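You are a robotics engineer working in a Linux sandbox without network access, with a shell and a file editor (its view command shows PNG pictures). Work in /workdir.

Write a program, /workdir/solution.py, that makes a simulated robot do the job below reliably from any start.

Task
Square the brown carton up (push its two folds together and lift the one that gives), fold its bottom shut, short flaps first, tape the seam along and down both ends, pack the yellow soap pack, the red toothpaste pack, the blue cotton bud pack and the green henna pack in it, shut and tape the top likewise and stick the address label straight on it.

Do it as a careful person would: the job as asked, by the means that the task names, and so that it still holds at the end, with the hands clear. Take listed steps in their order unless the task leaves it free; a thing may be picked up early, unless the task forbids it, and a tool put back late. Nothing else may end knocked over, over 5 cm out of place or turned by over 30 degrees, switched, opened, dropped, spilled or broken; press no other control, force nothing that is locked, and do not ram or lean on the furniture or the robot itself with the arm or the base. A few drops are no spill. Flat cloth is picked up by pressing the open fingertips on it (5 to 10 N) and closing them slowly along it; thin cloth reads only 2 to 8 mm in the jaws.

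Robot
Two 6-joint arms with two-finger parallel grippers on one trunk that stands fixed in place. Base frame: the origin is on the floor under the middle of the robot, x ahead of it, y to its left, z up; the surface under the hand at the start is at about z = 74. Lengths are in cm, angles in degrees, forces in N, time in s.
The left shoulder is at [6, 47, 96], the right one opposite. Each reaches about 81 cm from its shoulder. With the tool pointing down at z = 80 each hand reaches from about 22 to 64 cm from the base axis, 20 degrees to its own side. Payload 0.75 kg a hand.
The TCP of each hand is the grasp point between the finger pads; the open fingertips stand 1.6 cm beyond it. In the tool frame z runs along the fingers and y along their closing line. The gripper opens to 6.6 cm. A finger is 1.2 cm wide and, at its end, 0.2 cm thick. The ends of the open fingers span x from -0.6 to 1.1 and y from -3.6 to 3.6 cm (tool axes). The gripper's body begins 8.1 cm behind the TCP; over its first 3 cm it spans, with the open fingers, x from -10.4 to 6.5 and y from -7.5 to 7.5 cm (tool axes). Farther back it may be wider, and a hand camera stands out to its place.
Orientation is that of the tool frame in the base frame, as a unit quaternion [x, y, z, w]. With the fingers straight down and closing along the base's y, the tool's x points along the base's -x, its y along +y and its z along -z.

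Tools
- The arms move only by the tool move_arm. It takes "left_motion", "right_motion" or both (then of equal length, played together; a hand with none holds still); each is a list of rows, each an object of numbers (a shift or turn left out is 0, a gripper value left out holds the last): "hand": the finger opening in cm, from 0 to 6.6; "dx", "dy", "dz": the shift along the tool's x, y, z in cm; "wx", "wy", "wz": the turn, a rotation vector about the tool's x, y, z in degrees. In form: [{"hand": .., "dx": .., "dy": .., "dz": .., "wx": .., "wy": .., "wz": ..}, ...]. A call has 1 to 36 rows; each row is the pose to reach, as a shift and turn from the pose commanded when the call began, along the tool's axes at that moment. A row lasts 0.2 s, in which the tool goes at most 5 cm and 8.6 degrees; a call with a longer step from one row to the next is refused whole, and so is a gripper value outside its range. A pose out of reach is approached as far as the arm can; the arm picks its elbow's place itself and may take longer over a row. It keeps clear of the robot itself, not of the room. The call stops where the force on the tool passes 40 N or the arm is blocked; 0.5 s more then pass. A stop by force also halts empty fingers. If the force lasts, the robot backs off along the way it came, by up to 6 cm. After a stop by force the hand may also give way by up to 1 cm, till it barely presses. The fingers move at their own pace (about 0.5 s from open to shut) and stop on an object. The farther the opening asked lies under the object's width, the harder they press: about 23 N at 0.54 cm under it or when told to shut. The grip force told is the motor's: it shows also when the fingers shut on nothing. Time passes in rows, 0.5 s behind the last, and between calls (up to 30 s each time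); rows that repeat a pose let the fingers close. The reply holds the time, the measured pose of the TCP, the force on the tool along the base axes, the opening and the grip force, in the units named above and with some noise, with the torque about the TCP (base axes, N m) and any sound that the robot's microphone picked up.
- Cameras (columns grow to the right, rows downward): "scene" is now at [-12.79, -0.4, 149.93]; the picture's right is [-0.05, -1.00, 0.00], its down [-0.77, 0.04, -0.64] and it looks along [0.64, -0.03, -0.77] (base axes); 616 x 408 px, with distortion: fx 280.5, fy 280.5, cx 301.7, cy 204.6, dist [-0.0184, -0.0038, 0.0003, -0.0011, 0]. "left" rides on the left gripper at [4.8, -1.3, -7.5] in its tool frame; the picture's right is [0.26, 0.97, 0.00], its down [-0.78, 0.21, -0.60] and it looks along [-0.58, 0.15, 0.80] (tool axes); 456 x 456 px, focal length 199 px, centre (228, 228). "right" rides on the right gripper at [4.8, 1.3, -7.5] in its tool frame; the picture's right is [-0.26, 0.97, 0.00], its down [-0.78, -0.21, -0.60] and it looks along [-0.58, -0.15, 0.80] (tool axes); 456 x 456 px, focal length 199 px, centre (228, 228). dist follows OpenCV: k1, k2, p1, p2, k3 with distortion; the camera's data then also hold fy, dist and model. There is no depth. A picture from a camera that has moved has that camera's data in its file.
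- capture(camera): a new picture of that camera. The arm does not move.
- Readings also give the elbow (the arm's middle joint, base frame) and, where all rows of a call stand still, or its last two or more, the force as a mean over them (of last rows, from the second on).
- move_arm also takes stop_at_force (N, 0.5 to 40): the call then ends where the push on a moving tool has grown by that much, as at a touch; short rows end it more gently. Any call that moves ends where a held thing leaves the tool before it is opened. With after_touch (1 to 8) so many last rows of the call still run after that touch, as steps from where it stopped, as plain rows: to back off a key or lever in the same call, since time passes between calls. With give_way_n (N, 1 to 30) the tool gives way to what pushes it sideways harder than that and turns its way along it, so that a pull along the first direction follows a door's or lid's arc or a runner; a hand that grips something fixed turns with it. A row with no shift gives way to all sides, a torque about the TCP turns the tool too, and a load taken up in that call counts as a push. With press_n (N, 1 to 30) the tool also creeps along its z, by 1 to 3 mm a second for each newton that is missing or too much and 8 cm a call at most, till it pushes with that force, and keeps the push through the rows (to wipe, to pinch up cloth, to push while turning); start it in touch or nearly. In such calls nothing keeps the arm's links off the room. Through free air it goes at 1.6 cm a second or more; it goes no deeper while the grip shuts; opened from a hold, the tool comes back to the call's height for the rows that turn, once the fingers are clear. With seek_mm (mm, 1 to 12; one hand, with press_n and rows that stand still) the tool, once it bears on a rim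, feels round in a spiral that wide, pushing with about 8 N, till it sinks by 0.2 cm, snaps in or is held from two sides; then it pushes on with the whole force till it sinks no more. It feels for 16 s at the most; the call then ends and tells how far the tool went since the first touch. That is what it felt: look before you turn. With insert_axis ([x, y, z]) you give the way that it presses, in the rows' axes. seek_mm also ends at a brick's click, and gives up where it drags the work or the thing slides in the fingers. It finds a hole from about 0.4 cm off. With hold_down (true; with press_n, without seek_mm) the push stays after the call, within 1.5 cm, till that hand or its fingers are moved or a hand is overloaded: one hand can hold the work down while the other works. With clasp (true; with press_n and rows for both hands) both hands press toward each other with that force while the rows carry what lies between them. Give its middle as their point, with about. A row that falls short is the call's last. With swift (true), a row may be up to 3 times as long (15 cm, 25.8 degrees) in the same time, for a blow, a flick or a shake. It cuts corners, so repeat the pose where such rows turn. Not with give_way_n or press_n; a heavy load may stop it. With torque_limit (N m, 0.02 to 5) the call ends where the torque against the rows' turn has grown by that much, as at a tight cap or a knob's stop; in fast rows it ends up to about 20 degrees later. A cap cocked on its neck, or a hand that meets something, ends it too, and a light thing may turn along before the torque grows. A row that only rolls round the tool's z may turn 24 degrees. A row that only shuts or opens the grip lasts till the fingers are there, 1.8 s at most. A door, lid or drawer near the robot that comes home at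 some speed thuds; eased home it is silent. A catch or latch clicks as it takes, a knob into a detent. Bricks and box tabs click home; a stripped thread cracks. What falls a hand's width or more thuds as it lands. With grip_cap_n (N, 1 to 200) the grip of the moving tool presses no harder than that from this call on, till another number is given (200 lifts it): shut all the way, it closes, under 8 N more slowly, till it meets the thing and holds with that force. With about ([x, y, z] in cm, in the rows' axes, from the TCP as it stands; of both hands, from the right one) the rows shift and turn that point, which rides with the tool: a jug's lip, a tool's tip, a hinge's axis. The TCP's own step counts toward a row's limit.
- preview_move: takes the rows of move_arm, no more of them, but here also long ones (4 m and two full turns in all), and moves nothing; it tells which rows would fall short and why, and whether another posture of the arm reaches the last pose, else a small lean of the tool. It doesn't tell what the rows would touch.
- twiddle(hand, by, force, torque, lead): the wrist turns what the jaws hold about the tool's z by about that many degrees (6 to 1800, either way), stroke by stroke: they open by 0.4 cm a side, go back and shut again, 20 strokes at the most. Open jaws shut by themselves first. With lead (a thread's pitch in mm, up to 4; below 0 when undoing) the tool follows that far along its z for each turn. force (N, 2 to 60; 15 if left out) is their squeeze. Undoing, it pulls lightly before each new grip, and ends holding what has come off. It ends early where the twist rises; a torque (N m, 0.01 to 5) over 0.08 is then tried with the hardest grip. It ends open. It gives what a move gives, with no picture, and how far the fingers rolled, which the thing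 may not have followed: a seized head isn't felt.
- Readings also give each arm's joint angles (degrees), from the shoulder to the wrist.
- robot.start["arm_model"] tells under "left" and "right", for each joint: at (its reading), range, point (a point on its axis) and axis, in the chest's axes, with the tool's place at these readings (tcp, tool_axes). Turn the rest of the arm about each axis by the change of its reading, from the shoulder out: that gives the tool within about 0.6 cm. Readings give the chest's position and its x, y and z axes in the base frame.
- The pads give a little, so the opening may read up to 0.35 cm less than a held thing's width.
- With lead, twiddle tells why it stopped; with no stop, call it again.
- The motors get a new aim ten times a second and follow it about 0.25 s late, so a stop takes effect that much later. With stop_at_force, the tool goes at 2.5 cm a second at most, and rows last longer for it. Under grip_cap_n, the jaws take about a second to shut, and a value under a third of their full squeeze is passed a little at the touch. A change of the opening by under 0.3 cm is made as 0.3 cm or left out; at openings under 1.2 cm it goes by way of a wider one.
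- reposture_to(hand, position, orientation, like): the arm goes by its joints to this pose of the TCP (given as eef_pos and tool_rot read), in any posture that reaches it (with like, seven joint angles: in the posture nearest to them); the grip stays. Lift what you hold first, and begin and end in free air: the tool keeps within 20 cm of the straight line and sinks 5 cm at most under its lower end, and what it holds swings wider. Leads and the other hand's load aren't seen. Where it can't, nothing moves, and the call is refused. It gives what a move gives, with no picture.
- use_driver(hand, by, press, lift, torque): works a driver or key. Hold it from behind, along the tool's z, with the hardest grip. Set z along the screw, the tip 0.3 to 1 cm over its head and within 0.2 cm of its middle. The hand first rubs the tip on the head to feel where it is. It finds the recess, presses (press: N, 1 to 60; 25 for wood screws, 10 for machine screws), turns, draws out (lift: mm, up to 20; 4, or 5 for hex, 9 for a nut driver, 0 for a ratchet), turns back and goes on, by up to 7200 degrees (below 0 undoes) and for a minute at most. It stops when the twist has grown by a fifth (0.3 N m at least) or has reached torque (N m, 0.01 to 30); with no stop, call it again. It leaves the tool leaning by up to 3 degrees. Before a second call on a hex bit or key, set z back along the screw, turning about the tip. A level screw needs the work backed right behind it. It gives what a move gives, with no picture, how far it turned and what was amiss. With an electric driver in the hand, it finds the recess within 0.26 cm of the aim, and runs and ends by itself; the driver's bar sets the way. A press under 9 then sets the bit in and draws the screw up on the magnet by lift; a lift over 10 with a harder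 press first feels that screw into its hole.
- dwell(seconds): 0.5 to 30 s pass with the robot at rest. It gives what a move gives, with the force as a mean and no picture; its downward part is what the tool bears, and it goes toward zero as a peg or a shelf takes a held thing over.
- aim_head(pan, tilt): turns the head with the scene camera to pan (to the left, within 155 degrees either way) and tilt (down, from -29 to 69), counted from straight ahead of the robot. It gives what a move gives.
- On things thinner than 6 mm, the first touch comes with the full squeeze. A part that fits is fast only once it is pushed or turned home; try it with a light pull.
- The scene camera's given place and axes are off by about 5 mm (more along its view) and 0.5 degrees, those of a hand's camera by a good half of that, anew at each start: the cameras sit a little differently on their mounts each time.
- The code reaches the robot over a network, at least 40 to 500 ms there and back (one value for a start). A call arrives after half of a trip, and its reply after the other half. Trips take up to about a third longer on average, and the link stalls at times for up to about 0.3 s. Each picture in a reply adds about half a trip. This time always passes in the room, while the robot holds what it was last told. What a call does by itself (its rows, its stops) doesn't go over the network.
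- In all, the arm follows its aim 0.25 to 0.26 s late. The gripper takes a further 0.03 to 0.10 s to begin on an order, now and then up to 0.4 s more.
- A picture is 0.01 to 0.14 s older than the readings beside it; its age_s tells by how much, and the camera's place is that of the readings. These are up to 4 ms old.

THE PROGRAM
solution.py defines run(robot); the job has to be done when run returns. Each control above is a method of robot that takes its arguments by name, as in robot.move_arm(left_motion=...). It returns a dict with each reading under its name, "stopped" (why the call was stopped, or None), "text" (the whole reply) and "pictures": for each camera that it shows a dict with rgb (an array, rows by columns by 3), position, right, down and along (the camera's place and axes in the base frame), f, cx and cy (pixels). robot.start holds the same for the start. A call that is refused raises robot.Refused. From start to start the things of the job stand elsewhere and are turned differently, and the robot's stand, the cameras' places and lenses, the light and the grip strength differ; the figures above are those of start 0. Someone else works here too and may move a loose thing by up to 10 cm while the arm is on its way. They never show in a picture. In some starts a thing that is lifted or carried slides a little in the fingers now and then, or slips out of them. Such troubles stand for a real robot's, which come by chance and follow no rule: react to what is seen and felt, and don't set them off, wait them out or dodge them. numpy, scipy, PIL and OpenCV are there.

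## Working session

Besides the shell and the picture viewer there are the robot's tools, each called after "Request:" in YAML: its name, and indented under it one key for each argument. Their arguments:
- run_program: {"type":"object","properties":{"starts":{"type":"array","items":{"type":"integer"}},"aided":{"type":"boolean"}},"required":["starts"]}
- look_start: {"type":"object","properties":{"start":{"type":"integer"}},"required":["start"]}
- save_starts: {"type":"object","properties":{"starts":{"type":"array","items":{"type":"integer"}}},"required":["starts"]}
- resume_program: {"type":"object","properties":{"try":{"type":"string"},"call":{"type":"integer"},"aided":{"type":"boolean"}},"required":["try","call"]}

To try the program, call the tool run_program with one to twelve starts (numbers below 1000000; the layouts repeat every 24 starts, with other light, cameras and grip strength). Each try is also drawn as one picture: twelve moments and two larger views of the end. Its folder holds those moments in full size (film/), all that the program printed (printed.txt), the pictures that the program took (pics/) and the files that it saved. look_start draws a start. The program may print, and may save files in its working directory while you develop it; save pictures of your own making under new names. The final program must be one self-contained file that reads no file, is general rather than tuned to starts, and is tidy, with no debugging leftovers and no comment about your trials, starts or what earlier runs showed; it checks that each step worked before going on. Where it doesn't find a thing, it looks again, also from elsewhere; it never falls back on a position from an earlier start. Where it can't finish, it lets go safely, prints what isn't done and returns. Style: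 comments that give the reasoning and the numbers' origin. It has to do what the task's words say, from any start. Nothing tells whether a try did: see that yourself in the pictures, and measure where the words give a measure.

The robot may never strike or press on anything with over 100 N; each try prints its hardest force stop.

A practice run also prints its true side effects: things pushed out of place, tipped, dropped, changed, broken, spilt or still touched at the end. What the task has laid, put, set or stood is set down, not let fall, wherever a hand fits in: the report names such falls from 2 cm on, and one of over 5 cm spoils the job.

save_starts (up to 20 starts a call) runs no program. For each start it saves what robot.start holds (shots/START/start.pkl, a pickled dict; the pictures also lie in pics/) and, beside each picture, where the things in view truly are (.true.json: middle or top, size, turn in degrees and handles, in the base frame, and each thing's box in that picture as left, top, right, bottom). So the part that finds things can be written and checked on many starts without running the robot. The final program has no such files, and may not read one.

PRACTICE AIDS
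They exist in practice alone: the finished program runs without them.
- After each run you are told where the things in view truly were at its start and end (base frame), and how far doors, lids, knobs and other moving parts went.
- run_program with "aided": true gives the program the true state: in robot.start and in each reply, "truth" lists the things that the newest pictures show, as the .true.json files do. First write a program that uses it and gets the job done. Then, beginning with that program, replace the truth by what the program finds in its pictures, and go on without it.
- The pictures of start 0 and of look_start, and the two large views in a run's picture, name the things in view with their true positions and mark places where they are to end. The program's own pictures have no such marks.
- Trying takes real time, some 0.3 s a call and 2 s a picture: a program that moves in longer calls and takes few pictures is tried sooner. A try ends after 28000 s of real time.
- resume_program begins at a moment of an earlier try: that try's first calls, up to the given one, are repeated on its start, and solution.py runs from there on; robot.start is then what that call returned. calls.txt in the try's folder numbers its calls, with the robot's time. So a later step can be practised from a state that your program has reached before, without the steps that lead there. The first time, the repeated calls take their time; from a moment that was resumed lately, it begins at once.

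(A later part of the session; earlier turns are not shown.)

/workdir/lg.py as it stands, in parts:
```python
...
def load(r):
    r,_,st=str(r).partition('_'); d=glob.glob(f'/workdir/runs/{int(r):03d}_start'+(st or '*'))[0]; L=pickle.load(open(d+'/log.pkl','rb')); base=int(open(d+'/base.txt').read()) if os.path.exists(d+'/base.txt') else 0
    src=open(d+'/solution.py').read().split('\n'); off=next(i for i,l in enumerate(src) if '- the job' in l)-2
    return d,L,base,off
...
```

Request:
run_program:
  starts: [0,1,2,4,7,16,18,30]
  aided: true

```text
start 0: the program ran to its end; ended at 1090 s after 443 calls; force stops 0; side effects: none; picture: runs/080_start0/film.png
truly, at the start (base frame, cm): brown carton middle [39.5, 2.9, 74.2], turned -87.0 degrees; yellow soap pack middle [30.3, 21.8, 76.4], turned 0.0 degrees; brown carton inside top [35.3, 2.7, 81.8], turned -87.0 degrees; red toothpaste pack middle [32.6, 30.8, 76.4], turned 0.0 degrees; blue cotton bud pack middle [47.8, 30.8, 76.6], turned 0.0 degrees; green henna pack middle [45.3, 21.8, 76.5], turned 0.0 degrees; address label middle [41.5, -48.3, 82.3], turned -94.0 degrees; beige parts board middle [38.8, 25.8, 74.4], turned -90.0 degrees; brown carton back bottom flap middle [31.6, -12.5, 75.1], turned to 0.0 degrees (shut 90.0, open 0.0); brown carton left wall middle [39.4, 6.4, 74.8], turned to 2.0 degrees (shut 90.0, open 0.0); brown carton front bottom flap middle [30.9, 2.5, 74.2], turned to 0.0 degrees (shut 90.0, open 0.0); brown carton left bottom flap middle [31.1, 6.0, 74.8], turned to 0.0 degrees (shut 90.0, open 0.0); brown carton left top flap middle [47.6, 6.8, 74.8], turned to 0.0 degrees (shut 90.0, open 0.0); brown carton back wall middle [40.2, -12.0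, 75.1], turned to 178.0 degrees (shut 90.0, open 0.0); brown carton front top flap middle [48.2, 3.3, 74.2], turned to 0.0 degrees (shut 90.0, open 0.0); brown carton back top flap middle [48.9, -11.6, 75.1], turned to 0.0 degrees (shut 90.0, open 0.0)
truly, at the end (base frame, cm): brown carton middle [42.0, -15.0, 79.0], turned 179.0 degrees; yellow soap pack middle [40.3, -3.6, 76.2], turned -6.0 degrees; red toothpaste pack middle [39.4, -10.5, 76.3], turned -1.0 degrees; blue cotton bud pack middle [40.6, -2.9, 79.6], turned -9.0 degrees; green henna pack middle [39.4, -10.5, 79.6], turned -2.0 degrees; address label middle [41.4, -10.4, 84.0], turned -90.0 degrees; red tape gun middle [40.2, -33.6, 77.7], turned -2.0 degrees; label feeder middle [44.1, -48.5, 78.5], turned -94.0 degrees; black parts board middle [38.5, -41.1, 74.4], turned -94.0 degrees; brown carton front top flap middle [42.0, -11.2, 83.8], turned to 90.3 degrees (shut 90.0, open 0.0); yellow t-shirt middle [61.9, 46.2, 77.4], its own corners (two of the hem, then the upper outer ends) [[57.9, 44.1, 74.5], [61.6, 43.9, 74.6], [68.2, 38.3, 74.5], [61.7, 52.3, 77.8]], the middle of its top edge [66.5, 48.5, 74.6], 19% lying open; brown carton right top flap middle [34.7, -7.2, 83.4], turned to 90.0 degrees (shut 90.0, open 0.0); brown carton left top flap middle [49.5, -7.4, 82.5], turned to 103.5 degrees (shut 90.0, open 0.0); beige parts board middle [38.8, 25.8, 74.4], turned -90.0 degrees; white wash tub middle [61.8, 45.1, 78.0], turned -90.0 degrees; brown carton front bottom flap middle [42.0, -11.2, 74.2], turned to 90.0 degrees (shut 90.0, open 0.0)
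truly, parts that move: brown carton back bottom flap turns from 90 (shut) to 0 (open) degrees: 0 at the start, 0 to 91.6 on the way, 90 at the end; brown carton left wall turns from 90 (shut) to 0 (open) degrees: 2 at the start, 2 to 135 on the way, 89.4 at the end; brown carton front bottom flap turns from 90 (shut) to 0 (open) degrees: 0 at the start, 0 to 91.3 on the way, 90 at the end; brown carton left bottom flap turns from 90 (shut) to 0 (open) degrees: 0 at the start, 0 to 172 on the way, 89.7 at the end; brown carton left top flap turns from 90 (shut) to 0 (open) degrees: 0 at the start, 0 to 171.9 on the way, 103.5 at the end; brown carton back wall turns from 90 (shut) to 0 (open) degrees: 178 at the start, 45 to 178 on the way, 90.6 at the end; brown carton front top flap turns from 90 (shut) to 0 (open) degrees: 0 at the start, -98.6 to 91.4 on the way, 90.3 at the end; brown carton back top flap turns from 90 (shut) to 0 (open) degrees: 0 at the start, -107.7 to 90.8 on the way, 90.1 at the end
#0@0 cal 0.84 #1@44 #2@95 #3@110 #4@124 tail ############. 1 #5@182 #6@198 #7@304 tail ############. 1 #8@405 label [-0.4 -3.2 -0.5]
DONE

start 1: the program ran to its end; ended at 975 s after 450 calls; force stops 0; side effects: none; picture: runs/080_start1/film.png
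truly, at the start (base frame, cm): brown carton middle [45.1, 6.3, 74.2], turned -80.0 degrees; yellow soap pack middle [42.9, 26.1, 76.4], turned 0.0 degrees; brown carton inside top [41.0, 5.6, 81.8], turned -80.0 degrees; red toothpaste pack middle [45.2, 35.1, 76.4], turned 0.0 degrees; blue cotton bud pack middle [60.4, 35.2, 76.6], turned 0.0 degrees; green henna pack middle [57.9, 26.2, 76.5], turned 0.0 degrees; address label middle [53.6, -48.1, 82.3], turned -96.0 degrees; beige parts board middle [51.4, 30.1, 74.4], turned -90.0 degrees; brown carton left wall middle [44.5, 9.8, 74.8], turned to 2.0 degrees (shut 90.0, open 0.0); brown carton left bottom flap middle [36.4, 8.4, 74.8], turned to 0.0 degrees (shut 90.0, open 0.0); brown carton left top flap middle [52.7, 11.2, 74.8], turned to 0.0 degrees (shut 90.0, open 0.0); brown carton back bottom flap middle [39.2, -9.9, 75.1], turned to 0.0 degrees (shut 90.0, open 0.0); brown carton front bottom flap middle [36.6, 4.8, 74.2], turned to 0.0 degrees (shut 90.0, open 0.0); brown carton front top flap middle [53.6, 7.8, 74.2], turned to 0.0 degrees (shut 90.0, open 0.0); brown carton back wall middle [47.7, -8.5, 75.1], turned to 178.0 degrees (shut 90.0, open 0.0); brown carton back top flap middle [56.2, -7.0, 75.1], turned to 0.0 degrees (shut 90.0, open 0.0)
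truly, at the end (base frame, cm): brown carton middle [42.0, -16.2, 79.0], turned 179.0 degrees; yellow soap pack middle [40.2, -5.2, 76.2], turned -2.0 degrees; red toothpaste pack middle [39.4, -11.9, 76.3], turned -2.0 degrees; blue cotton bud pack middle [40.2, -4.8, 79.6], turned -5.0 degrees; green henna pack middle [39.4, -11.9, 79.6], turned -3.0 degrees; address label middle [42.5, -12.2, 84.0], turned -91.0 degrees; red tape gun middle [52.0, -33.6, 77.7], turned -6.0 degrees; black parts board middle [50.9, -40.8, 74.4], turned -96.0 degrees; label feeder middle [56.2, -48.4, 78.5], turned -96.0 degrees; brown carton front top flap middle [42.1, -12.4, 83.8], turned to 90.3 degrees (shut 90.0, open 0.0); brown carton right top flap middle [34.6, -8.3, 83.4], turned to 90.0 degrees (shut 90.0, open 0.0); beige parts board middle [51.4, 30.1, 74.4], turned -90.0 degrees; brown carton left top flap middle [49.4, -8.7, 82.7], turned to 100.6 degrees (shut 90.0, open 0.0); brown carton front bottom flap middle [42.1, -12.4, 74.2], turned to 90.0 degrees (shut 90.0, open 0.0); brown carton back top flap middle [41.9, -4.6, 83.8], turned to 90.1 degrees (shut 90.0, open 0.0); brown carton right wall middle [30.8, -8.3, 79.0], turned to 88.8 degrees (shut 90.0, open 0.0)
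truly, parts that move: brown carton left wall turns from 90 (shut) to 0 (open) degrees: 2 at the start, 2 to 135 on the way, 88.8 at the end; brown carton left bottom flap turns from 90 (shut) to 0 (open) degrees: 0 at the start, 0 to 172 on the way, 89.7 at the end; brown carton left top flap turns from 90 (shut) to 0 (open) degrees: 0 at the start, 0 to 168.4 on the way, 100.6 at the end; brown carton back bottom flap turns from 90 (shut) to 0 (open) degrees: 0 at the start, 0 to 91.2 on the way, 90 at the end; brown carton front bottom flap turns from 90 (shut) to 0 (open) degrees: 0 at the start, 0 to 91.1 on the way, 90 at the end; brown carton front top flap turns from 90 (shut) to 0 (open) degrees: 0 at the start, -99.5 to 91.5 on the way, 90.3 at the end; brown carton back wall turns from 90 (shut) to 0 (open) degrees: 178 at the start, 45 to 178 on the way, 91.2 at the end; brown carton back top flap turns from 90 (shut) to 0 (open) degrees: 0 at the start, -103.2 to 90.8 on the way, 90.1 at the end
#0@0 cal 0.88 #1@44 #2@102 #3@117 #4@129 tail ############. 1 #5@186 #6@202 #7@319 tail ############# 1 #8@411 label [ 0.8 -4.1 -1.6]
DONE

start 2: the program ran to its end; ended at 975 s after 442 calls; force stops 0; side effects: none; picture: runs/080_start2/film.png
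truly, at the start (base frame, cm): brown carton middle [42.7, 1.5, 74.2], turned -90.0 degrees; yellow soap pack middle [35.3, 21.8, 76.4], turned 0.0 degrees; brown carton inside top [38.5, 1.5, 81.8], turned -90.0 degrees; red toothpaste pack middle [37.6, 30.8, 76.4], turned 0.0 degrees; blue cotton bud pack middle [52.8, 30.8, 76.6], turned 0.0 degrees; green henna pack middle [50.3, 21.8, 76.5], turned 0.0 degrees; address label middle [47.3, -48.0, 82.3], turned -90.0 degrees; beige parts board middle [43.8, 25.8, 74.4], turned -90.0 degrees; brown carton back bottom flap middle [34.1, -13.5, 75.1], turned to 0.0 degrees (shut 90.0, open 0.0); brown carton back wall middle [42.7, -13.5, 75.1], turned to 178.0 degrees (shut 90.0, open 0.0); brown carton front bottom flap middle [34.1, 1.5, 74.2], turned to 0.0 degrees (shut 90.0, open 0.0); brown carton left bottom flap middle [34.5, 5.0, 74.8], turned to 0.0 degrees (shut 90.0, open 0.0); brown carton left wall middle [42.7, 5.0, 74.8], turned to 2.0 degrees (shut 90.0, open 0.0); brown carton back top flap middle [51.4, -13.5, 75.1], turned to 0.0 degrees (shut 90.0, open 0.0); brown carton front top flap middle [51.4, 1.5, 74.2], turned to 0.0 degrees (shut 90.0, open 0.0); brown carton left top flap middle [51.0, 5.0, 74.8], turned to 0.0 degrees (shut 90.0, open 0.0)
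truly, at the end (base frame, cm): brown carton middle [42.3, -15.9, 79.0], turned 179.0 degrees; yellow soap pack middle [41.4, -5.2, 76.2], turned -5.0 degrees; red toothpaste pack middle [39.9, -11.8, 76.3], turned -2.0 degrees; blue cotton bud pack middle [40.9, -4.9, 79.6], turned -7.0 degrees; green henna pack middle [40.0, -11.8, 79.6], turned -3.0 degrees; address label middle [42.0, -11.6, 84.0], turned -91.0 degrees; red tape gun middle [44.8, -34.6, 77.7], turned 0.0 degrees; label feeder middle [49.9, -48.0, 78.5], turned -90.0 degrees; black parts board middle [43.8, -41.0, 74.4], turned -90.0 degrees; brown carton front top flap middle [42.4, -12.1, 83.8], turned to 90.3 degrees (shut 90.0, open 0.0); brown carton right top flap middle [35.0, -8.1, 83.4], turned to 90.0 degrees (shut 90.0, open 0.0); brown carton left top flap middle [49.9, -8.4, 82.5], turned to 104.2 degrees (shut 90.0, open 0.0); beige parts board middle [43.8, 25.8, 74.4], turned -90.0 degrees; brown carton front bottom flap middle [42.4, -12.1, 74.2], turned to 90.0 degrees (shut 90.0, open 0.0); yellow t-shirt middle [66.9, 46.2, 77.4], its own corners (two of the hem, then the upper outer ends) [[62.9, 44.0, 74.5], [66.6, 43.8, 74.6], [73.2, 38.3, 74.5], [66.7, 52.3, 77.8]], the middle of its top edge [71.5, 48.5, 74.6], 19% lying open; brown carton back top flap middle [42.3, -4.4, 83.8], turned to 90.1 degrees (shut 90.0, open 0.0)
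truly, parts that move: brown carton back bottom flap turns from 90 (shut) to 0 (open) degrees: 0 at the start, 0 to 91.3 on the way, 90 at the end; brown carton back wall turns from 90 (shut) to 0 (open) degrees: 178 at the start, 45 to 178 on the way, 90.9 at the end; brown carton front bottom flap turns from 90 (shut) to 0 (open) degrees: 0 at the start, 0 to 91.1 on the way, 90 at the end; brown carton left bottom flap turns from 90 (shut) to 0 (open) degrees: 0 at the start, 0 to 172 on the way, 89.7 at the end; brown carton left wall turns from 90 (shut) to 0 (open) degrees: 2 at the start, 2 to 135 on the way, 89.1 at the end; brown carton back top flap turns from 90 (shut) to 0 (open) degrees: 0 at the start, -101.7 to 90.9 on the way, 90.1 at the end; brown carton front top flap turns from 90 (shut) to 0 (open) degrees: 0 at the start, -99.4 to 91.4 on the way, 90.3 at the end; brown carton left top flap turns from 90 (shut) to 0 (open) degrees: 0 at the start, 0 to 172 on the way, 104.2 at the end
#0@0 cal 0.85 #1@44 #2@95 #3@110 #4@123 tail ############. 1 #5@181 #6@197 #7@307 tail ##........... 1 #8@403 label [-0.2 -3.6 -2.3]
DONE

start 4: the program ran to its end; ended at 970 s after 447 calls; force stops 0; side effects: none; picture: runs/080_start4/film.png
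truly, at the start (base frame, cm): yellow soap pack middle [41.5, 26.0, 76.4], turned -2.0 degrees; brown carton inside top [43.0, 6.0, 81.8], turned -102.0 degrees; red toothpaste pack middle [44.0, 35.0, 76.4], turned -2.0 degrees; blue cotton bud pack middle [59.2, 34.6, 76.6], turned -2.0 degrees; green henna pack middle [56.5, 25.6, 76.5], turned -2.0 degrees; address label middle [56.2, -45.8, 82.3], turned -82.0 degrees; brown carton back bottom flap middle [35.6, -7.8, 75.1], turned to 0.0 degrees (shut 90.0, open 0.0); brown carton back wall middle [44.1, -9.6, 75.1], turned to 178.0 degrees (shut 90.0, open 0.0); brown carton front bottom flap middle [38.7, 6.9, 74.2], turned to 0.0 degrees (shut 90.0, open 0.0); brown carton left bottom flap middle [39.7, 10.2, 74.8], turned to 0.0 degrees (shut 90.0, open 0.0); brown carton back top flap middle [52.6, -11.3, 75.1], turned to 0.0 degrees (shut 90.0, open 0.0); brown carton left wall middle [47.8, 8.6, 74.8], turned to 2.0 degrees (shut 90.0, open 0.0); brown carton front top flap middle [55.6, 3.4, 74.2], turned to 0.0 degrees (shut 90.0, open 0.0); brown carton left top flap middle [55.9, 6.9, 74.8], turned to 0.0 degrees (shut 90.0, open 0.0); beige parts board middle [50.1, 29.8, 74.4], turned -92.0 degrees; red tape gun middle [50.7, -32.6, 77.7], turned 8.0 degrees
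truly, at the end (base frame, cm): brown carton middle [42.2, -15.3, 79.0], turned 178.0 degrees; yellow soap pack middle [41.0, -4.3, 76.2], turned -7.0 degrees; brown carton inside top [42.4, -7.7, 74.8], turned 178.0 degrees; red toothpaste pack middle [40.1, -11.2, 76.3], turned -4.0 degrees; blue cotton bud pack middle [40.1, -3.0, 79.6], turned -8.0 degrees; green henna pack middle [39.7, -10.9, 79.6], turned -5.0 degrees; address label middle [43.0, -10.9, 84.0], turned -90.0 degrees; red tape gun middle [51.0, -32.4, 77.7], turned 8.0 degrees; black parts board middle [51.7, -39.3, 74.4], turned -82.0 degrees; label feeder middle [58.8, -45.4, 78.5], turned -82.0 degrees; brown carton front top flap middle [42.3, -11.5, 83.8], turned to 90.3 degrees (shut 90.0, open 0.0); beige parts board middle [50.1, 29.8, 74.4], turned -92.0 degrees; brown carton right top flap middle [34.9, -7.4, 83.4], turned to 90.0 degrees (shut 90.0, open 0.0); brown carton left top flap middle [49.7, -7.9, 82.8], turned to 98.7 degrees (shut 90.0, open 0.0); brown carton front bottom flap middle [42.3, -11.5, 74.2], turned to 90.0 degrees (shut 90.0, open 0.0); brown carton back top flap middle [42.3, -3.8, 83.8], turned to 90.1 degrees (shut 90.0, open 0.0)
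truly, parts that move: brown carton back bottom flap turns from 90 (shut) to 0 (open) degrees: 0 at the start, 0 to 91.4 on the way, 90 at the end; brown carton back wall turns from 90 (shut) to 0 (open) degrees: 178 at the start, 45 to 178 on the way, 90.8 at the end; brown carton front bottom flap turns from 90 (shut) to 0 (open) degrees: 0 at the start, 0 to 91.1 on the way, 90 at the end; brown carton left bottom flap turns from 90 (shut) to 0 (open) degrees: 0 at the start, 0 to 172 on the way, 89.7 at the end; brown carton back top flap turns from 90 (shut) to 0 (open) degrees: 0 at the start, -104.1 to 90.9 on the way, 90.1 at the end; brown carton left wall turns from 90 (shut) to 0 (open) degrees: 2 at the start, 2 to 135 on the way, 89.2 at the end; brown carton front top flap turns from 90 (shut) to 0 (open) degrees: 0 at the start, -98.6 to 91.4 on the way, 90.3 at the end; brown carton left top flap turns from 90 (shut) to 0 (open) degrees: 0 at the start, 0 to 172 on the way, 98.7 at the end
#0@0 cal 0.87    blue cott off [ 1.6  0.8 -0. ] 11
#1@44 #2@95 #3@110 #4@122 tail ############. 1 #5@185 #6@201 #7@307 tail ############# 1 #8@408 label [ 0.9 -3.4  1.4]
DONE

start 7: the program ran to its end; ended at 1130 s after 473 calls; force stops 0; side effects: none; picture: runs/080_start7/film.png
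truly, at the start (base frame, cm): yellow soap pack middle [35.3, 21.8, 76.4], turned 0.0 degrees; brown carton inside top [37.2, -0.7, 81.8], turned -74.0 degrees; red toothpaste pack middle [37.6, 30.8, 76.4], turned 0.0 degrees; blue cotton bud pack middle [52.8, 30.8, 76.6], turned 0.0 degrees; green henna pack middle [50.3, 21.8, 76.5], turned 0.0 degrees; address label middle [48.2, -48.1, 82.3], turned -88.0 degrees; brown carton back bottom flap middle [37.1, -16.3, 75.1], turned to 0.0 degrees (shut 90.0, open 0.0); brown carton front bottom flap middle [33.0, -1.9, 74.2], turned to 0.0 degrees (shut 90.0, open 0.0); brown carton back wall middle [45.4, -13.9, 75.1], turned to 178.0 degrees (shut 90.0, open 0.0); brown carton left bottom flap middle [32.4, 1.6, 74.8], turned to 0.0 degrees (shut 90.0, open 0.0); brown carton left wall middle [40.3, 3.9, 74.8], turned to 2.0 degrees (shut 90.0, open 0.0); brown carton back top flap middle [53.7, -11.5, 75.1], turned to 0.0 degrees (shut 90.0, open 0.0); brown carton front top flap middle [49.6, 2.9, 74.2], turned to 0.0 degrees (shut 90.0, open 0.0); brown carton left top flap middle [48.2, 6.1, 74.8], turned to 0.0 degrees (shut 90.0, open 0.0); red tape gun middle [44.1, -34.4, 77.7], turned 2.0 degrees; beige parts board middle [43.8, 25.8, 74.4], turned -90.0 degrees
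truly, at the end (base frame, cm): brown carton middle [42.6, -15.8, 79.0], turned 178.0 degrees; yellow soap pack middle [41.4, -5.4, 76.2], turned -10.0 degrees; red toothpaste pack middle [40.6, -11.6, 76.3], turned -2.0 degrees; blue cotton bud pack middle [41.4, -3.8, 79.6], turned -10.0 degrees; green henna pack middle [40.1, -11.2, 79.6], turned -2.0 degrees; address label middle [44.2, -11.7, 84.0], turned -90.0 degrees; red tape gun middle [44.7, -34.8, 77.7], turned 3.0 degrees; label feeder middle [50.8, -48.0, 78.5], turned -88.0 degrees; black parts board middle [44.4, -41.3, 74.4], turned -88.0 degrees; brown carton front top flap middle [42.8, -12.0, 83.8], turned to 90.3 degrees (shut 90.0, open 0.0); beige parts board middle [43.8, 25.8, 74.4], turned -90.0 degrees; brown carton right top flap middle [35.5, -7.9, 83.4], turned to 90.0 degrees (shut 90.0, open 0.0); brown carton left top flap middle [50.3, -8.4, 82.8], turned to 99.4 degrees (shut 90.0, open 0.0); yellow t-shirt middle [66.9, 46.2, 77.4], its own corners (two of the hem, then the upper outer ends) [[62.9, 44.0, 74.5], [66.6, 43.8, 74.6], [73.2, 38.3, 74.5], [66.7, 52.3, 77.8]], the middle of its top edge [71.5, 48.5, 74.6], 19% lying open; brown carton front bottom flap middle [42.8, -12.0, 74.2], turned to 90.0 degrees (shut 90.0, open 0.0); white wash tub middle [66.8, 45.0, 78.0], turned -90.0 degrees
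truly, parts that move: brown carton back bottom flap turns from 90 (shut) to 0 (open) degrees: 0 at the start, 0 to 91.4 on the way, 90 at the end; brown carton front bottom flap turns from 90 (shut) to 0 (open) degrees: 0 at the start, 0 to 91.2 on the way, 90 at the end; brown carton back wall turns from 90 (shut) to 0 (open) degrees: 178 at the start, 45 to 178 on the way, 90 at the end; brown carton left bottom flap turns from 90 (shut) to 0 (open) degrees: 0 at the start, 0 to 170.3 on the way, 89.7 at the end; brown carton left wall turns from 90 (shut) to 0 (open) degrees: 2 at the start, 2 to 135 on the way, 90 at the end; brown carton back top flap turns from 90 (shut) to 0 (open) degrees: 0 at the start, -101.7 to 91.2 on the way, 90.2 at the end; brown carton front top flap turns from 90 (shut) to 0 (open) degrees: 0 at the start, -98.9 to 91.2 on the way, 90.3 at the end; brown carton left top flap turns from 90 (shut) to 0 (open) degrees: 0 at the start, 0 to 172 on the way, 99.4 at the end
#0@0 finding the carton: the carton has been moved
cal 0.86 #1@81 #2@132 #3@147 #4@159 tail ###########.. 1 #5@217 #6@233 #7@337 tail #######...... 1 #8@434 label [ 1.3 -3.7  0.7]
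DONE

start 16: the program ran to its end; ended at 933 s after 434 calls; force stops 0; side effects: none; picture: runs/080_start16/film.png
truly, at the start (base frame, cm): brown carton middle [48.8, 4.1, 74.2], turned -100.0 degrees; yellow soap pack middle [49.5, 27.4, 76.4], turned 86.0 degrees; brown carton inside top [44.6, 4.8, 81.8], turned -100.0 degrees; red toothpaste pack middle [40.7, 30.4, 76.4], turned 86.0 degrees; blue cotton bud pack middle [41.8, 45.5, 76.6], turned 86.0 degrees; green henna pack middle [50.6, 42.4, 76.5], turned 86.0 degrees; address label middle [57.4, -49.4, 82.3], turned -93.0 degrees; brown carton back bottom flap middle [37.8, -9.2, 75.1], turned to 0.0 degrees (shut 90.0, open 0.0); brown carton front bottom flap middle [40.3, 5.6, 74.2], turned to 0.0 degrees (shut 90.0, open 0.0); brown carton back wall middle [46.3, -10.6, 75.1], turned to 178.0 degrees (shut 90.0, open 0.0); brown carton left bottom flap middle [41.2, 9.0, 74.8], turned to 0.0 degrees (shut 90.0, open 0.0); beige parts board middle [46.1, 36.2, 74.4], turned -4.0 degrees; brown carton left wall middle [49.4, 7.6, 74.8], turned to 2.0 degrees (shut 90.0, open 0.0); brown carton back top flap middle [54.8, -12.1, 75.1], turned to 0.0 degrees (shut 90.0, open 0.0); brown carton front top flap middle [57.3, 2.7, 74.2], turned to 0.0 degrees (shut 90.0, open 0.0); brown carton left top flap middle [57.5, 6.2, 74.8], turned to 0.0 degrees (shut 90.0, open 0.0)
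truly, at the end (base frame, cm): brown carton middle [43.4, -15.1, 79.0], turned -179.0 degrees; yellow soap pack middle [41.1, -4.1, 76.2], turned -179.0 degrees; brown carton inside top [43.3, -7.5, 74.8], turned -179.0 degrees; red toothpaste pack middle [40.0, -8.9, 76.3], turned -177.0 degrees; blue cotton bud pack middle [41.3, -3.7, 79.6], turned 179.0 degrees; green henna pack middle [40.6, -13.0, 77.1], turned -179.0 degrees; address label middle [43.5, -10.5, 84.0], turned -89.0 degrees; red tape gun middle [55.0, -36.5, 77.7], turned -3.0 degrees; black parts board middle [54.2, -42.3, 74.4], turned -93.0 degrees; label feeder middle [60.0, -49.5, 78.5], turned -93.0 degrees; beige parts board middle [46.1, 36.2, 74.4], turned -4.0 degrees; brown carton front top flap middle [43.4, -11.3, 83.8], turned to 90.3 degrees (shut 90.0, open 0.0); brown carton right top flap middle [35.6, -7.4, 83.4], turned to 90.0 degrees (shut 90.0, open 0.0); brown carton left top flap middle [50.4, -7.5, 82.8], turned to 99.6 degrees (shut 90.0, open 0.0); brown carton front bottom flap middle [43.4, -11.3, 74.2], turned to 90.0 degrees (shut 90.0, open 0.0); brown carton back top flap middle [42.6, -3.6, 83.8], turned to 90.1 degrees (shut 90.0, open 0.0)
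truly, parts that move: brown carton back bottom flap turns from 90 (shut) to 0 (open) degrees: 0 at the start, 0 to 90.7 on the way, 90 at the end; brown carton front bottom flap turns from 90 (shut) to 0 (open) degrees: 0 at the start, 0 to 90.7 on the way, 90 at the end; brown carton back wall turns from 90 (shut) to 0 (open) degrees: 178 at the start, 45 to 178 on the way, 92.5 at the end; brown carton left bottom flap turns from 90 (shut) to 0 (open) degrees: 0 at the start, 0 to 172 on the way, 99.7 at the end; brown carton left wall turns from 90 (shut) to 0 (open) degrees: 2 at the start, 2 to 135 on the way, 87.5 at the end; brown carton back top flap turns from 90 (shut) to 0 (open) degrees: 0 at the start, -103 to 90.4 on the way, 90.1 at the end; brown carton front top flap turns from 90 (shut) to 0 (open) degrees: 0 at the start, -98.3 to 90.7 on the way, 90.3 at the end; brown carton left top flap turns from 90 (shut) to 0 (open) degrees: 0 at the start, 0 to 167.1 on the way, 99.6 at the end
#0@0 cal 0.86 #1@44 #2@94 #3@109 #4@121 tail ############. 1 #5@180 #6@196    upr 40.2,-1.0 y-17 c95 f0/0/-51/-49 TRUE upr 40.9,-0.7 y-15 c90 f0/0/-52/-50 t1
#7@302 tail ############# 1 #8@398    upr 42.2,-7.5 y0 c94 f90/90/90/90 TRUE upr 43.0,-7.4 y2 c90 f90/100/90/90 t0
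label [ 0.7 -3.3  0.7]
DONE

start 18: the program ran to its end; ended at 984 s after 448 calls; force stops 0; side effects: none; picture: runs/080_start18/film.png
truly, at the start (base frame, cm): brown carton middle [47.6, 5.7, 74.2], turned -100.0 degrees; yellow soap pack middle [42.6, 25.5, 76.4], turned 1.0 degrees; brown carton inside top [43.4, 6.4, 81.8], turned -100.0 degrees; red toothpaste pack middle [44.8, 34.5, 76.4], turned 1.0 degrees; blue cotton bud pack middle [60.0, 34.7, 76.6], turned 1.0 degrees; green henna pack middle [57.6, 25.7, 76.5], turned 1.0 degrees; address label middle [55.3, -45.7, 82.3], turned -83.0 degrees; brown carton back bottom flap middle [36.4, -7.5, 75.1], turned to 0.0 degrees (shut 90.0, open 0.0); brown carton back wall middle [44.9, -9.1, 75.1], turned to 178.0 degrees (shut 90.0, open 0.0); brown carton front bottom flap middle [39.1, 7.2, 74.2], turned to 0.0 degrees (shut 90.0, open 0.0); brown carton left bottom flap middle [40.1, 10.6, 74.8], turned to 0.0 degrees (shut 90.0, open 0.0); beige parts board middle [51.1, 29.6, 74.4], turned -89.0 degrees; brown carton left wall middle [48.2, 9.1, 74.8], turned to 2.0 degrees (shut 90.0, open 0.0); brown carton back top flap middle [53.3, -10.6, 75.1], turned to 0.0 degrees (shut 90.0, open 0.0); brown carton front top flap middle [56.1, 4.1, 74.2], turned to 0.0 degrees (shut 90.0, open 0.0); brown carton left top flap middle [56.3, 7.6, 74.8], turned to 0.0 degrees (shut 90.0, open 0.0)
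truly, at the end (base frame, cm): brown carton middle [41.1, -15.8, 79.0], turned 178.0 degrees; yellow soap pack middle [39.7, -5.1, 76.2], turned -13.0 degrees; red toothpaste pack middle [39.0, -11.6, 76.3], turned -4.0 degrees; blue cotton bud pack middle [39.2, -3.5, 79.6], turned -5.0 degrees; green henna pack middle [38.7, -11.5, 79.6], turned -3.0 degrees; address label middle [41.8, -12.0, 84.0], turned -92.0 degrees; red tape gun middle [50.9, -32.4, 77.7], turned 7.0 degrees; black parts board middle [51.0, -39.2, 74.4], turned -83.0 degrees; label feeder middle [57.9, -45.4, 78.5], turned -83.0 degrees; brown carton front top flap middle [41.2, -12.0, 83.8], turned to 90.3 degrees (shut 90.0, open 0.0); beige parts board middle [51.1, 29.6, 74.4], turned -89.0 degrees; brown carton right top flap middle [33.9, -7.9, 83.4], turned to 90.0 degrees (shut 90.0, open 0.0); brown carton left top flap middle [48.8, -8.4, 82.5], turned to 104.2 degrees (shut 90.0, open 0.0); brown carton front bottom flap middle [41.2, -12.0, 74.2], turned to 90.0 degrees (shut 90.0, open 0.0); brown carton back top flap middle [41.4, -4.3, 83.8], turned to 90.1 degrees (shut 90.0, open 0.0); brown carton left wall middle [52.5, -8.5, 79.0], turned to 89.7 degrees (shut 90.0, open 0.0)
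truly, parts that move: brown carton back bottom flap turns from 90 (shut) to 0 (open) degrees: 0 at the start, 0 to 91.4 on the way, 90 at the end; brown carton back wall turns from 90 (shut) to 0 (open) degrees: 178 at the start, 45 to 178 on the way, 90.3 at the end; brown carton front bottom flap turns from 90 (shut) to 0 (open) degrees: 0 at the start, 0 to 91.3 on the way, 90 at the end; brown carton left bottom flap turns from 90 (shut) to 0 (open) degrees: 0 at the start, 0 to 172 on the way, 89.7 at the end; brown carton left wall turns from 90 (shut) to 0 (open) degrees: 2 at the start, 2 to 135 on the way, 89.7 at the end; brown carton back top flap turns from 90 (shut) to 0 (open) degrees: 0 at the start, -103.3 to 91.1 on the way, 90.1 at the end; brown carton front top flap turns from 90 (shut) to 0 (open) degrees: 0 at the start, -97.7 to 91.3 on the way, 90.3 at the end; brown carton left top flap turns from 90 (shut) to 0 (open) degrees: 0 at the start, 0 to 172 on the way, 104.2 at the end
#0@0 cal 0.85 #1@44 #2@95 #3@110    bot 39.4,-11.2 y-33 c90 f100/104/0/0 TRUE bot 38.0,-11.5 y-33 c90 f100/105/0/1 t0
#4@122    bot 39.5,-11.1 y-33 c90 f95/95/53/55 TRUE bot 38.2,-11.3 y-33 c90 f95/105/54/54 t0
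   bot 39.5,-11.3 y-34 c91 f90/90/90/90 TRUE bot 38.1,-11.5 y-33 c90 f90/107/90/91 t0
tail ############. 1 #5@184 #6@200 #7@306    upr 38.7,-12.0 y-31 c91 f0/0/-53/-51 TRUE upr 37.3,-12.0 y-31 c90 f0/0/-53/-49 t0
tail ############# 1 #8@409    address l off [2.  0.3 0. ] -0
label [ 0.6 -3.8 -0.2]
DONE

start 30: the program ran to its end; ended at 936 s after 440 calls; force stops 0; side effects: none; picture: runs/080_start30/film.png
truly, at the start (base frame, cm): brown carton middle [42.7, 2.2, 74.2], turned -83.0 degrees; yellow soap pack middle [35.3, 21.8, 76.4], turned 0.0 degrees; brown carton inside top [38.5, 1.6, 81.8], turned -83.0 degrees; red toothpaste pack middle [37.6, 30.8, 76.4], turned 0.0 degrees; blue cotton bud pack middle [52.8, 30.8, 76.6], turned 0.0 degrees; green henna pack middle [50.3, 21.8, 76.5], turned 0.0 degrees; address label middle [46.1, -46.7, 82.3], turned -90.0 degrees; beige parts board middle [43.8, 25.8, 74.4], turned -90.0 degrees; brown carton back bottom flap middle [36.0, -13.8, 75.1], turned to 0.0 degrees (shut 90.0, open 0.0); brown carton back wall middle [44.6, -12.7, 75.1], turned to 178.0 degrees (shut 90.0, open 0.0); brown carton front bottom flap middle [34.1, 1.1, 74.2], turned to 0.0 degrees (shut 90.0, open 0.0); brown carton left bottom flap middle [34.1, 4.6, 74.8], turned to 0.0 degrees (shut 90.0, open 0.0); brown carton left wall middle [42.2, 5.6, 74.8], turned to 2.0 degrees (shut 90.0, open 0.0); brown carton back top flap middle [53.2, -11.6, 75.1], turned to 0.0 degrees (shut 90.0, open 0.0); yellow t-shirt middle [66.9, 46.2, 77.4], its own corners (two of the hem, then the upper outer ends) [[62.9, 44.0, 74.5], [66.6, 43.8, 74.6], [73.2, 38.3, 74.5], [66.7, 52.3, 77.8]], the middle of its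 top edge [71.5, 48.5, 74.6], 19% lying open; white wash tub middle [66.8, 45.0, 78.0], turned -90.0 degrees
truly, at the end (base frame, cm): brown carton middle [42.4, -15.5, 79.0], turned 178.0 degrees; yellow soap pack middle [41.5, -4.6, 76.2], turned -2.0 degrees; red toothpaste pack middle [40.3, -11.8, 76.3], turned 0.0 degrees; blue cotton bud pack middle [41.3, -4.4, 79.6], turned -8.0 degrees; green henna pack middle [40.3, -11.2, 79.6], turned -3.0 degrees; address label middle [43.3, -10.8, 84.0], turned -92.0 degrees; red tape gun middle [43.8, -32.7, 77.7], turned 1.0 degrees; label feeder middle [48.7, -46.7, 78.5], turned -90.0 degrees; black parts board middle [42.6, -39.7, 74.4], turned -90.0 degrees; brown carton front top flap middle [42.6, -11.7, 83.8], turned to 90.3 degrees (shut 90.0, open 0.0); brown carton right top flap middle [35.0, -7.5, 83.4], turned to 90.0 degrees (shut 90.0, open 0.0); brown carton left top flap middle [49.8, -8.2, 82.7], turned to 101.1 degrees (shut 90.0, open 0.0); beige parts board middle [43.8, 25.8, 74.4], turned -90.0 degrees; brown carton front bottom flap middle [42.6, -11.7, 74.2], turned to 90.0 degrees (shut 90.0, open 0.0); yellow t-shirt middle [66.9, 46.2, 77.4], its own corners (two of the hem, then the upper outer ends) [[62.9, 44.0, 74.5], [66.6, 43.8, 74.6], [73.2, 38.3, 74.5], [66.7, 52.3, 77.8]], the middle of its top edge [71.5, 48.5, 74.6], 19% lying open; brown carton back top flap middle [42.2, -4.0, 83.8], turned to 90.1 degrees (shut 90.0, open 0.0)
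truly, parts that move: brown carton back bottom flap turns from 90 (shut) to 0 (open) degrees: 0 at the start, 0 to 90.8 on the way, 90 at the end; brown carton back wall turns from 90 (shut) to 0 (open) degrees: 178 at the start, 45 to 178 on the way, 92.4 at the end; brown carton front bottom flap turns from 90 (shut) to 0 (open) degrees: 0 at the start, 0 to 90.7 on the way, 90 at the end; brown carton left bottom flap turns from 90 (shut) to 0 (open) degrees: 0 at the start, 0 to 172 on the way, 89.7 at the end; brown carton left wall turns from 90 (shut) to 0 (open) degrees: 2 at the start, 2 to 135 on the way, 87.6 at the end; brown carton back top flap turns from 90 (shut) to 0 (open) degrees: 0 at the start, -103.7 to 90.4 on the way, 90.1 at the end; brown carton left top flap turns from 90 (shut) to 0 (open) degrees: 0 at the start, 0 to 172 on the way, 101.1 at the end; brown carton front top flap turns from 90 (shut) to 0 (open) degrees: 0 at the start, -95.7 to 90.7 on the way, 90.3 at the end
#0@0 cal 0.85 #1@44 #2@93 #3@108 #4@120 tail ############# 1 #5@177 #6@193 #7@296 tail ############# 1 #8@401 label [ 1.2 -3.1 -0.9]
DONE
```

```bash
cd /workdir && python3 - <<'P'
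import pickle,numpy as np
L=pickle.load(open('runs/080_start7/log.pkl','rb'))
prev=None
for k,e in enumerate(L[:85]):
    T={t['name']:t for t in e.get('truth',[])}
    t=T.get('brown carton back wall') or T.get('brown carton left wall')
    n='brown carton back wall'
    if n in T:
        c=np.round(T[n]['centre'],1)
        if prev is None or np.abs(c-prev).max()>0.15: print(k+1,e['call'],c,e.get('t'),[s for s in e['stack'][:6]])
        prev=c
L=pickle.load(open('runs/080_start16/log.pkl','rb'))
prev={}
for k,e in enumerate(L):
    if k<255: continue
    T={t['name']:t for t in e.get('truth',[])}
    for n in ('green henna pack','red toothpaste pack'):
        if n in T:
            c=np.round(T[n]['centre'],1)
            if n not in prev or abs(c[2]-prev[n][2])>0.25: print(k+1,n[:5],c,T[n].get('yaw'),T[n].get('size'),[s for s in e['stack'][:7] if s[0] not in('g','call','play','go')][:3])
            prev[n]=c
P
```

```text
1 aim_head [ 45.4 -13.9  75.1] 1.5 [('call', 152), ('survey', 1116), ('run', 1938), ('<module>', 74), ('_run_code', 88), ('_run_module_as_main', 203)]
85 move_arm [ 34.9 -14.6  75.1] 203.7 [('call', 152), ('play', 202), ('go', 278), ('go', 965), ('slide_flat', 1173), ('step', 1147)]
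256 green [50.6 42.4 76.5] 86.0 [10.0, 5.0, 3.4] [('travel', 242), ('travel', 970), ('approach', 1029)]
256 red t [37.7 -1.3 76.5] 166.0 [13.5, 3.8, 3.2] [('travel', 242), ('travel', 970), ('approach', 1029)]
288 green [50.8 42.7 92.6] 86.0 [10.0, 5.0, 3.4] [('take_pack', 1665), ('step', 1693), ('attempts', 1053)]
292 green [37.3 -2.4 86.5] 163.0 [10.0, 5.0, 3.4] [('step', 1702), ('attempts', 1053), ('pack', 1717)]
295 green [37.8 -3.3 80.3] 163.0 [10.0, 5.0, 3.4] [('step', 1704), ('attempts', 1053), ('pack', 1717)]
296 green [37.9 -3.5 79.6] 163.0 [10.0, 5.0, 3.4] [('jaws', 990), ('step', 1706), ('attempts', 1053)]
297 green [37.1 -5.3 77.2] 164.0 [10.0, 5.0, 3.4] [('step', 1707), ('attempts', 1053), ('pack', 1717)]
```

View /workdir/runs/080_start16/film.png

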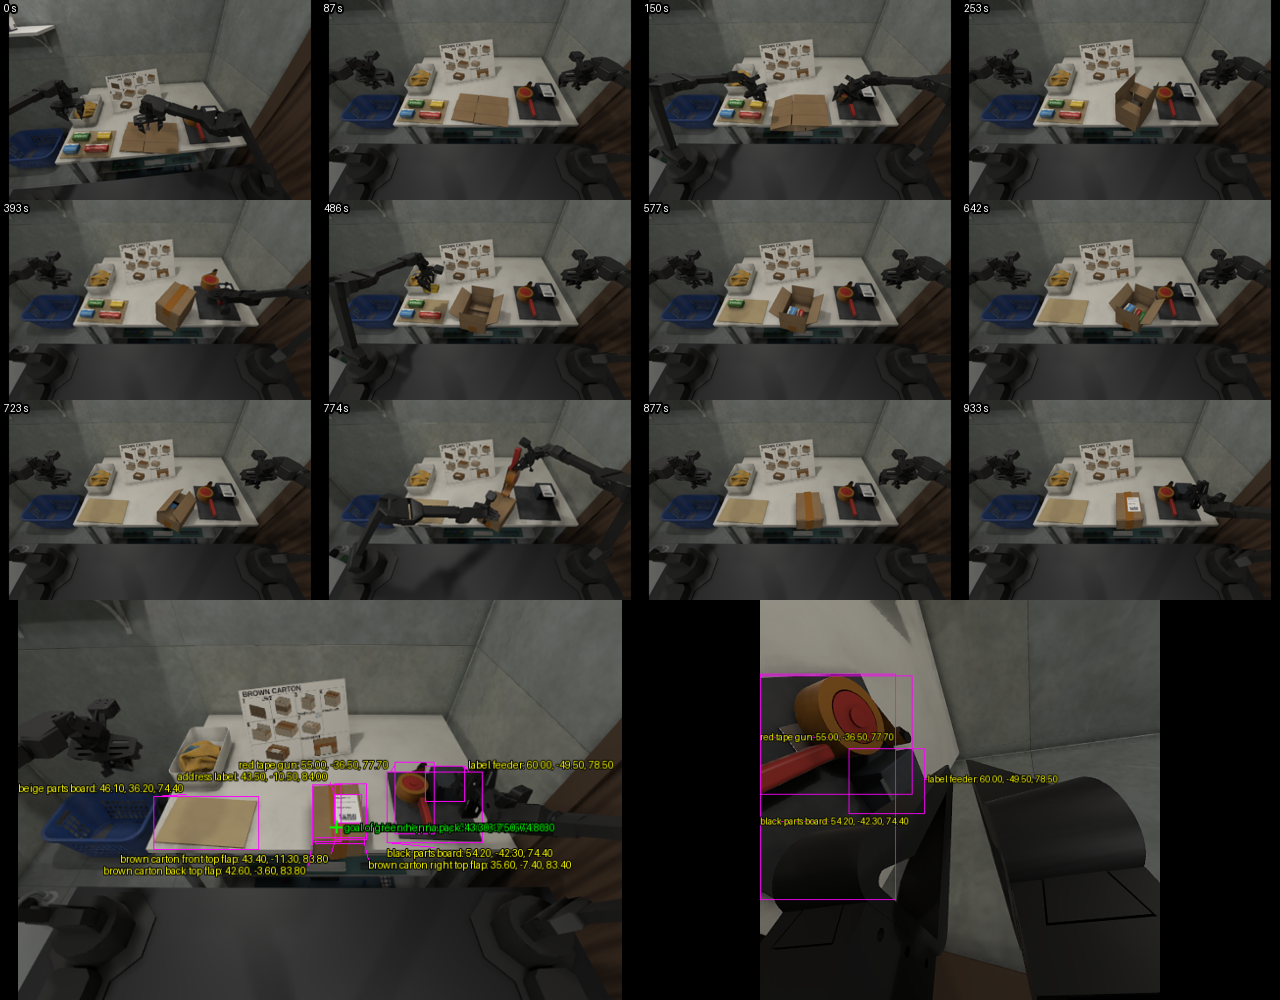

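```bash
cd /workdir && cat pk.py; cat pk4.py | head -40; cat ev.py | head -40
```

```text
#!/usr/bin/env python3
"""pk.py RUN : where the packs lie in the carton when each was let go"""
from ev import *
from lg import load,tpose
for d in sorted(glob.glob(f'/workdir/runs/{int(sys.argv[1]):03d}_start*')):
    r=sys.argv[1]+'_'+d.split('start')[-1]; d,L,base,off=load(r); o=r; box=None; last={}
    for k,e in enumerate(L):
        names=[n for n,_ in e['stack']]
        if e.get('truth'):
            t=true_carton(e['truth'],Carton(UPRIGHT,39,0,-20))
            if t and t.stance==UPRIGHT: box=t
            for t in e['truth']:
                if t['name'] in FULL.values(): last[t['name']]=t
        if e.get('memo') and e['memo'][0]==7: break
        if 'packed' in names and box:
            snap_=(box,dict(last))
    try: box,last=snap_
    except NameError: continue
    for n in FULL.values():
        t=last[n]; dd=vec(*t['centre'])-box.centre
        o+=f" | {n[0]} {dd@box.u:5.1f} {dd@box.n:4.1f} {t['centre'][2]-74:3.1f} y{wrap(t['yaw']-box.yaw,180):3.0f} t{t.get('tilt') or 0:2.0f}"
    print(o); del snap_
#!/usr/bin/env python3
"""pk4.py RUN : left tip, carton shift and the gap between rail and right flap while the top right flap is folded"""
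from ev import *
from lg import load,tpose
for R_ in sys.argv[1:]:
  for d in sorted(glob.glob(f'/workdir/runs/{int(R_):03d}_start*')):
    r=R_+'_'+d.split('start')[-1]; d,L,base,off=load(r); o=[]; on=False; prev=None
    for k,e in enumerate(L):
        names=[n for n,_ in e['stack']]
        if 'fold_top_short_flaps' in names: on=True
        if on and 'fold_long_flaps' in names and e.get('truth') and 'left_eef_pos' in e:
            box=true_carton(e['truth'],Carton(UPRIGHT,39,0,-20))
            if 'travel' not in names:
                p,R=tpose(e,'left'); dd=p+R@TIP-box.centre
                rail=max(((p+R@vec(x,y,-8.1)-box.centre)@box.u) for x in(-2,2) for y in (-7.5,7.5) if (p+R@vec(x,y,-8.1)-box.centre)@box.n<0)
                o.append(f"l{vec(dd@box.u,dd@box.n,dd[2]-4.8)} rail {rail:.1f} box {box.x:.1f},{box.y:.1f},{box.yaw:.0f}")
                if len(o)==2: break
    print(r,' | '.join(o))
import sys,pickle,json,glob,time
exec(open('/workdir/src/core.py').read()+open('/workdir/src/model.py').read()+open('/workdir/src/eyes.py').read())
from ds import captures,sheet
np.set_printoptions(precision=1,suppress=True,linewidth=200)
def shot(s): return pickle.load(open(f'/workdir/shots/{s}/start.pkl','rb'))
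COL=dict(white=(255,255,255),dark=(0,0,0),card=(150,90,40),board=(255,150,255),tape=(255,140,0),red=(255,0,0),yellow=(255,255,0),green=(0,200,0),blue=(0,80,255),navy=(0,0,120),cream=(255,255,150))
def classes(v):
    im=sum(v.share[k][...,None]*np.array(c) for k,c in COL.items())+(1-sum(v.share.values()))[...,None]*np.array((0,255,255))
    return im.astype(np.uint8)
def shown(v): return np.clip(v.rgb*235,0,255).astype(np.uint8)
_d=open('/workdir/src/dev.py').read(); exec(_d[:_d.index('class Spy')].replace('precision=1','precision=1'))
exec(open('/workdir/src/job.py').read().split('def crease_torque')[0])
def draw(v,box,z=3,pad=25,col=(0,255,255)):
    P=box.panels(); at=v.pixels(box.corners().reshape(-1,3)); c=(at.min(0)+at.max(0))/2; lo=np.maximum(c-(85,80),0).astype(int)
    im=cv2.resize(shown(v)[lo[1]:lo[1]+160,lo[0]:lo[0]+170],None,fx=z,fy=z,interpolation=cv2.INTER_CUBIC)
    for p in P:
        c0=p[0]; q=(v.pixels(np.array([c0,c0+p[1],c0+p[1]+p[2],c0+p[2]]))-lo+.5)*z-.5
        cv2.polylines(im,[np.int32(q*16)],True,col,1,cv2.LINE_AA,4)
    return im
class Replay:
    """stands in for Arms: hands out given pictures"""
    def __init__(s,start): s.last=start; s.offset={k:np.zeros(6) for k in SIDE}; s.pics=dict(start['pictures'])
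    reading=Arms.reading; joints=Arms.joints; angles=Arms.angles; pose=Arms.pose
    def correct(s,side,o): s.offset[side]=o
    def picture(s,cam): return s.pics[cam]
    def show(s,c):
        s.pics[c['cam']]=c['pic']
        if c['last']: s.last=c['last']
def shot_truth(s):
    T={}
    for f in glob.glob(f'/workdir/shots/{s}/pics/*.true.json'):
        d=json.load(open(f))
        for t in next(x for x in d.values() if isinstance(x,list) and x and isinstance(x[0],dict)): T[t['name']]=t
    return T

def eyes_at(c,S,edge=None):
    A=Replay(shot(S)); E=Eyes(A); A.offset=dict(c['offset']); E.error=c['error']; E.white=dict(c['white']); A.show(c); E.edge=edge; return E
def chroma(v,pt,r=1):
    x,y=np.round(v.pixels(pt) if len(pt)==3 else pt).astype(int); c=v.rgb[y-r:y+r+1,x-r:x+r+1].mean((0,1))+.02; return [round(float(k),2) for k in (np.log(c[0]/c[1]),np.log(c[1]/c[2]),c.mean())]
```

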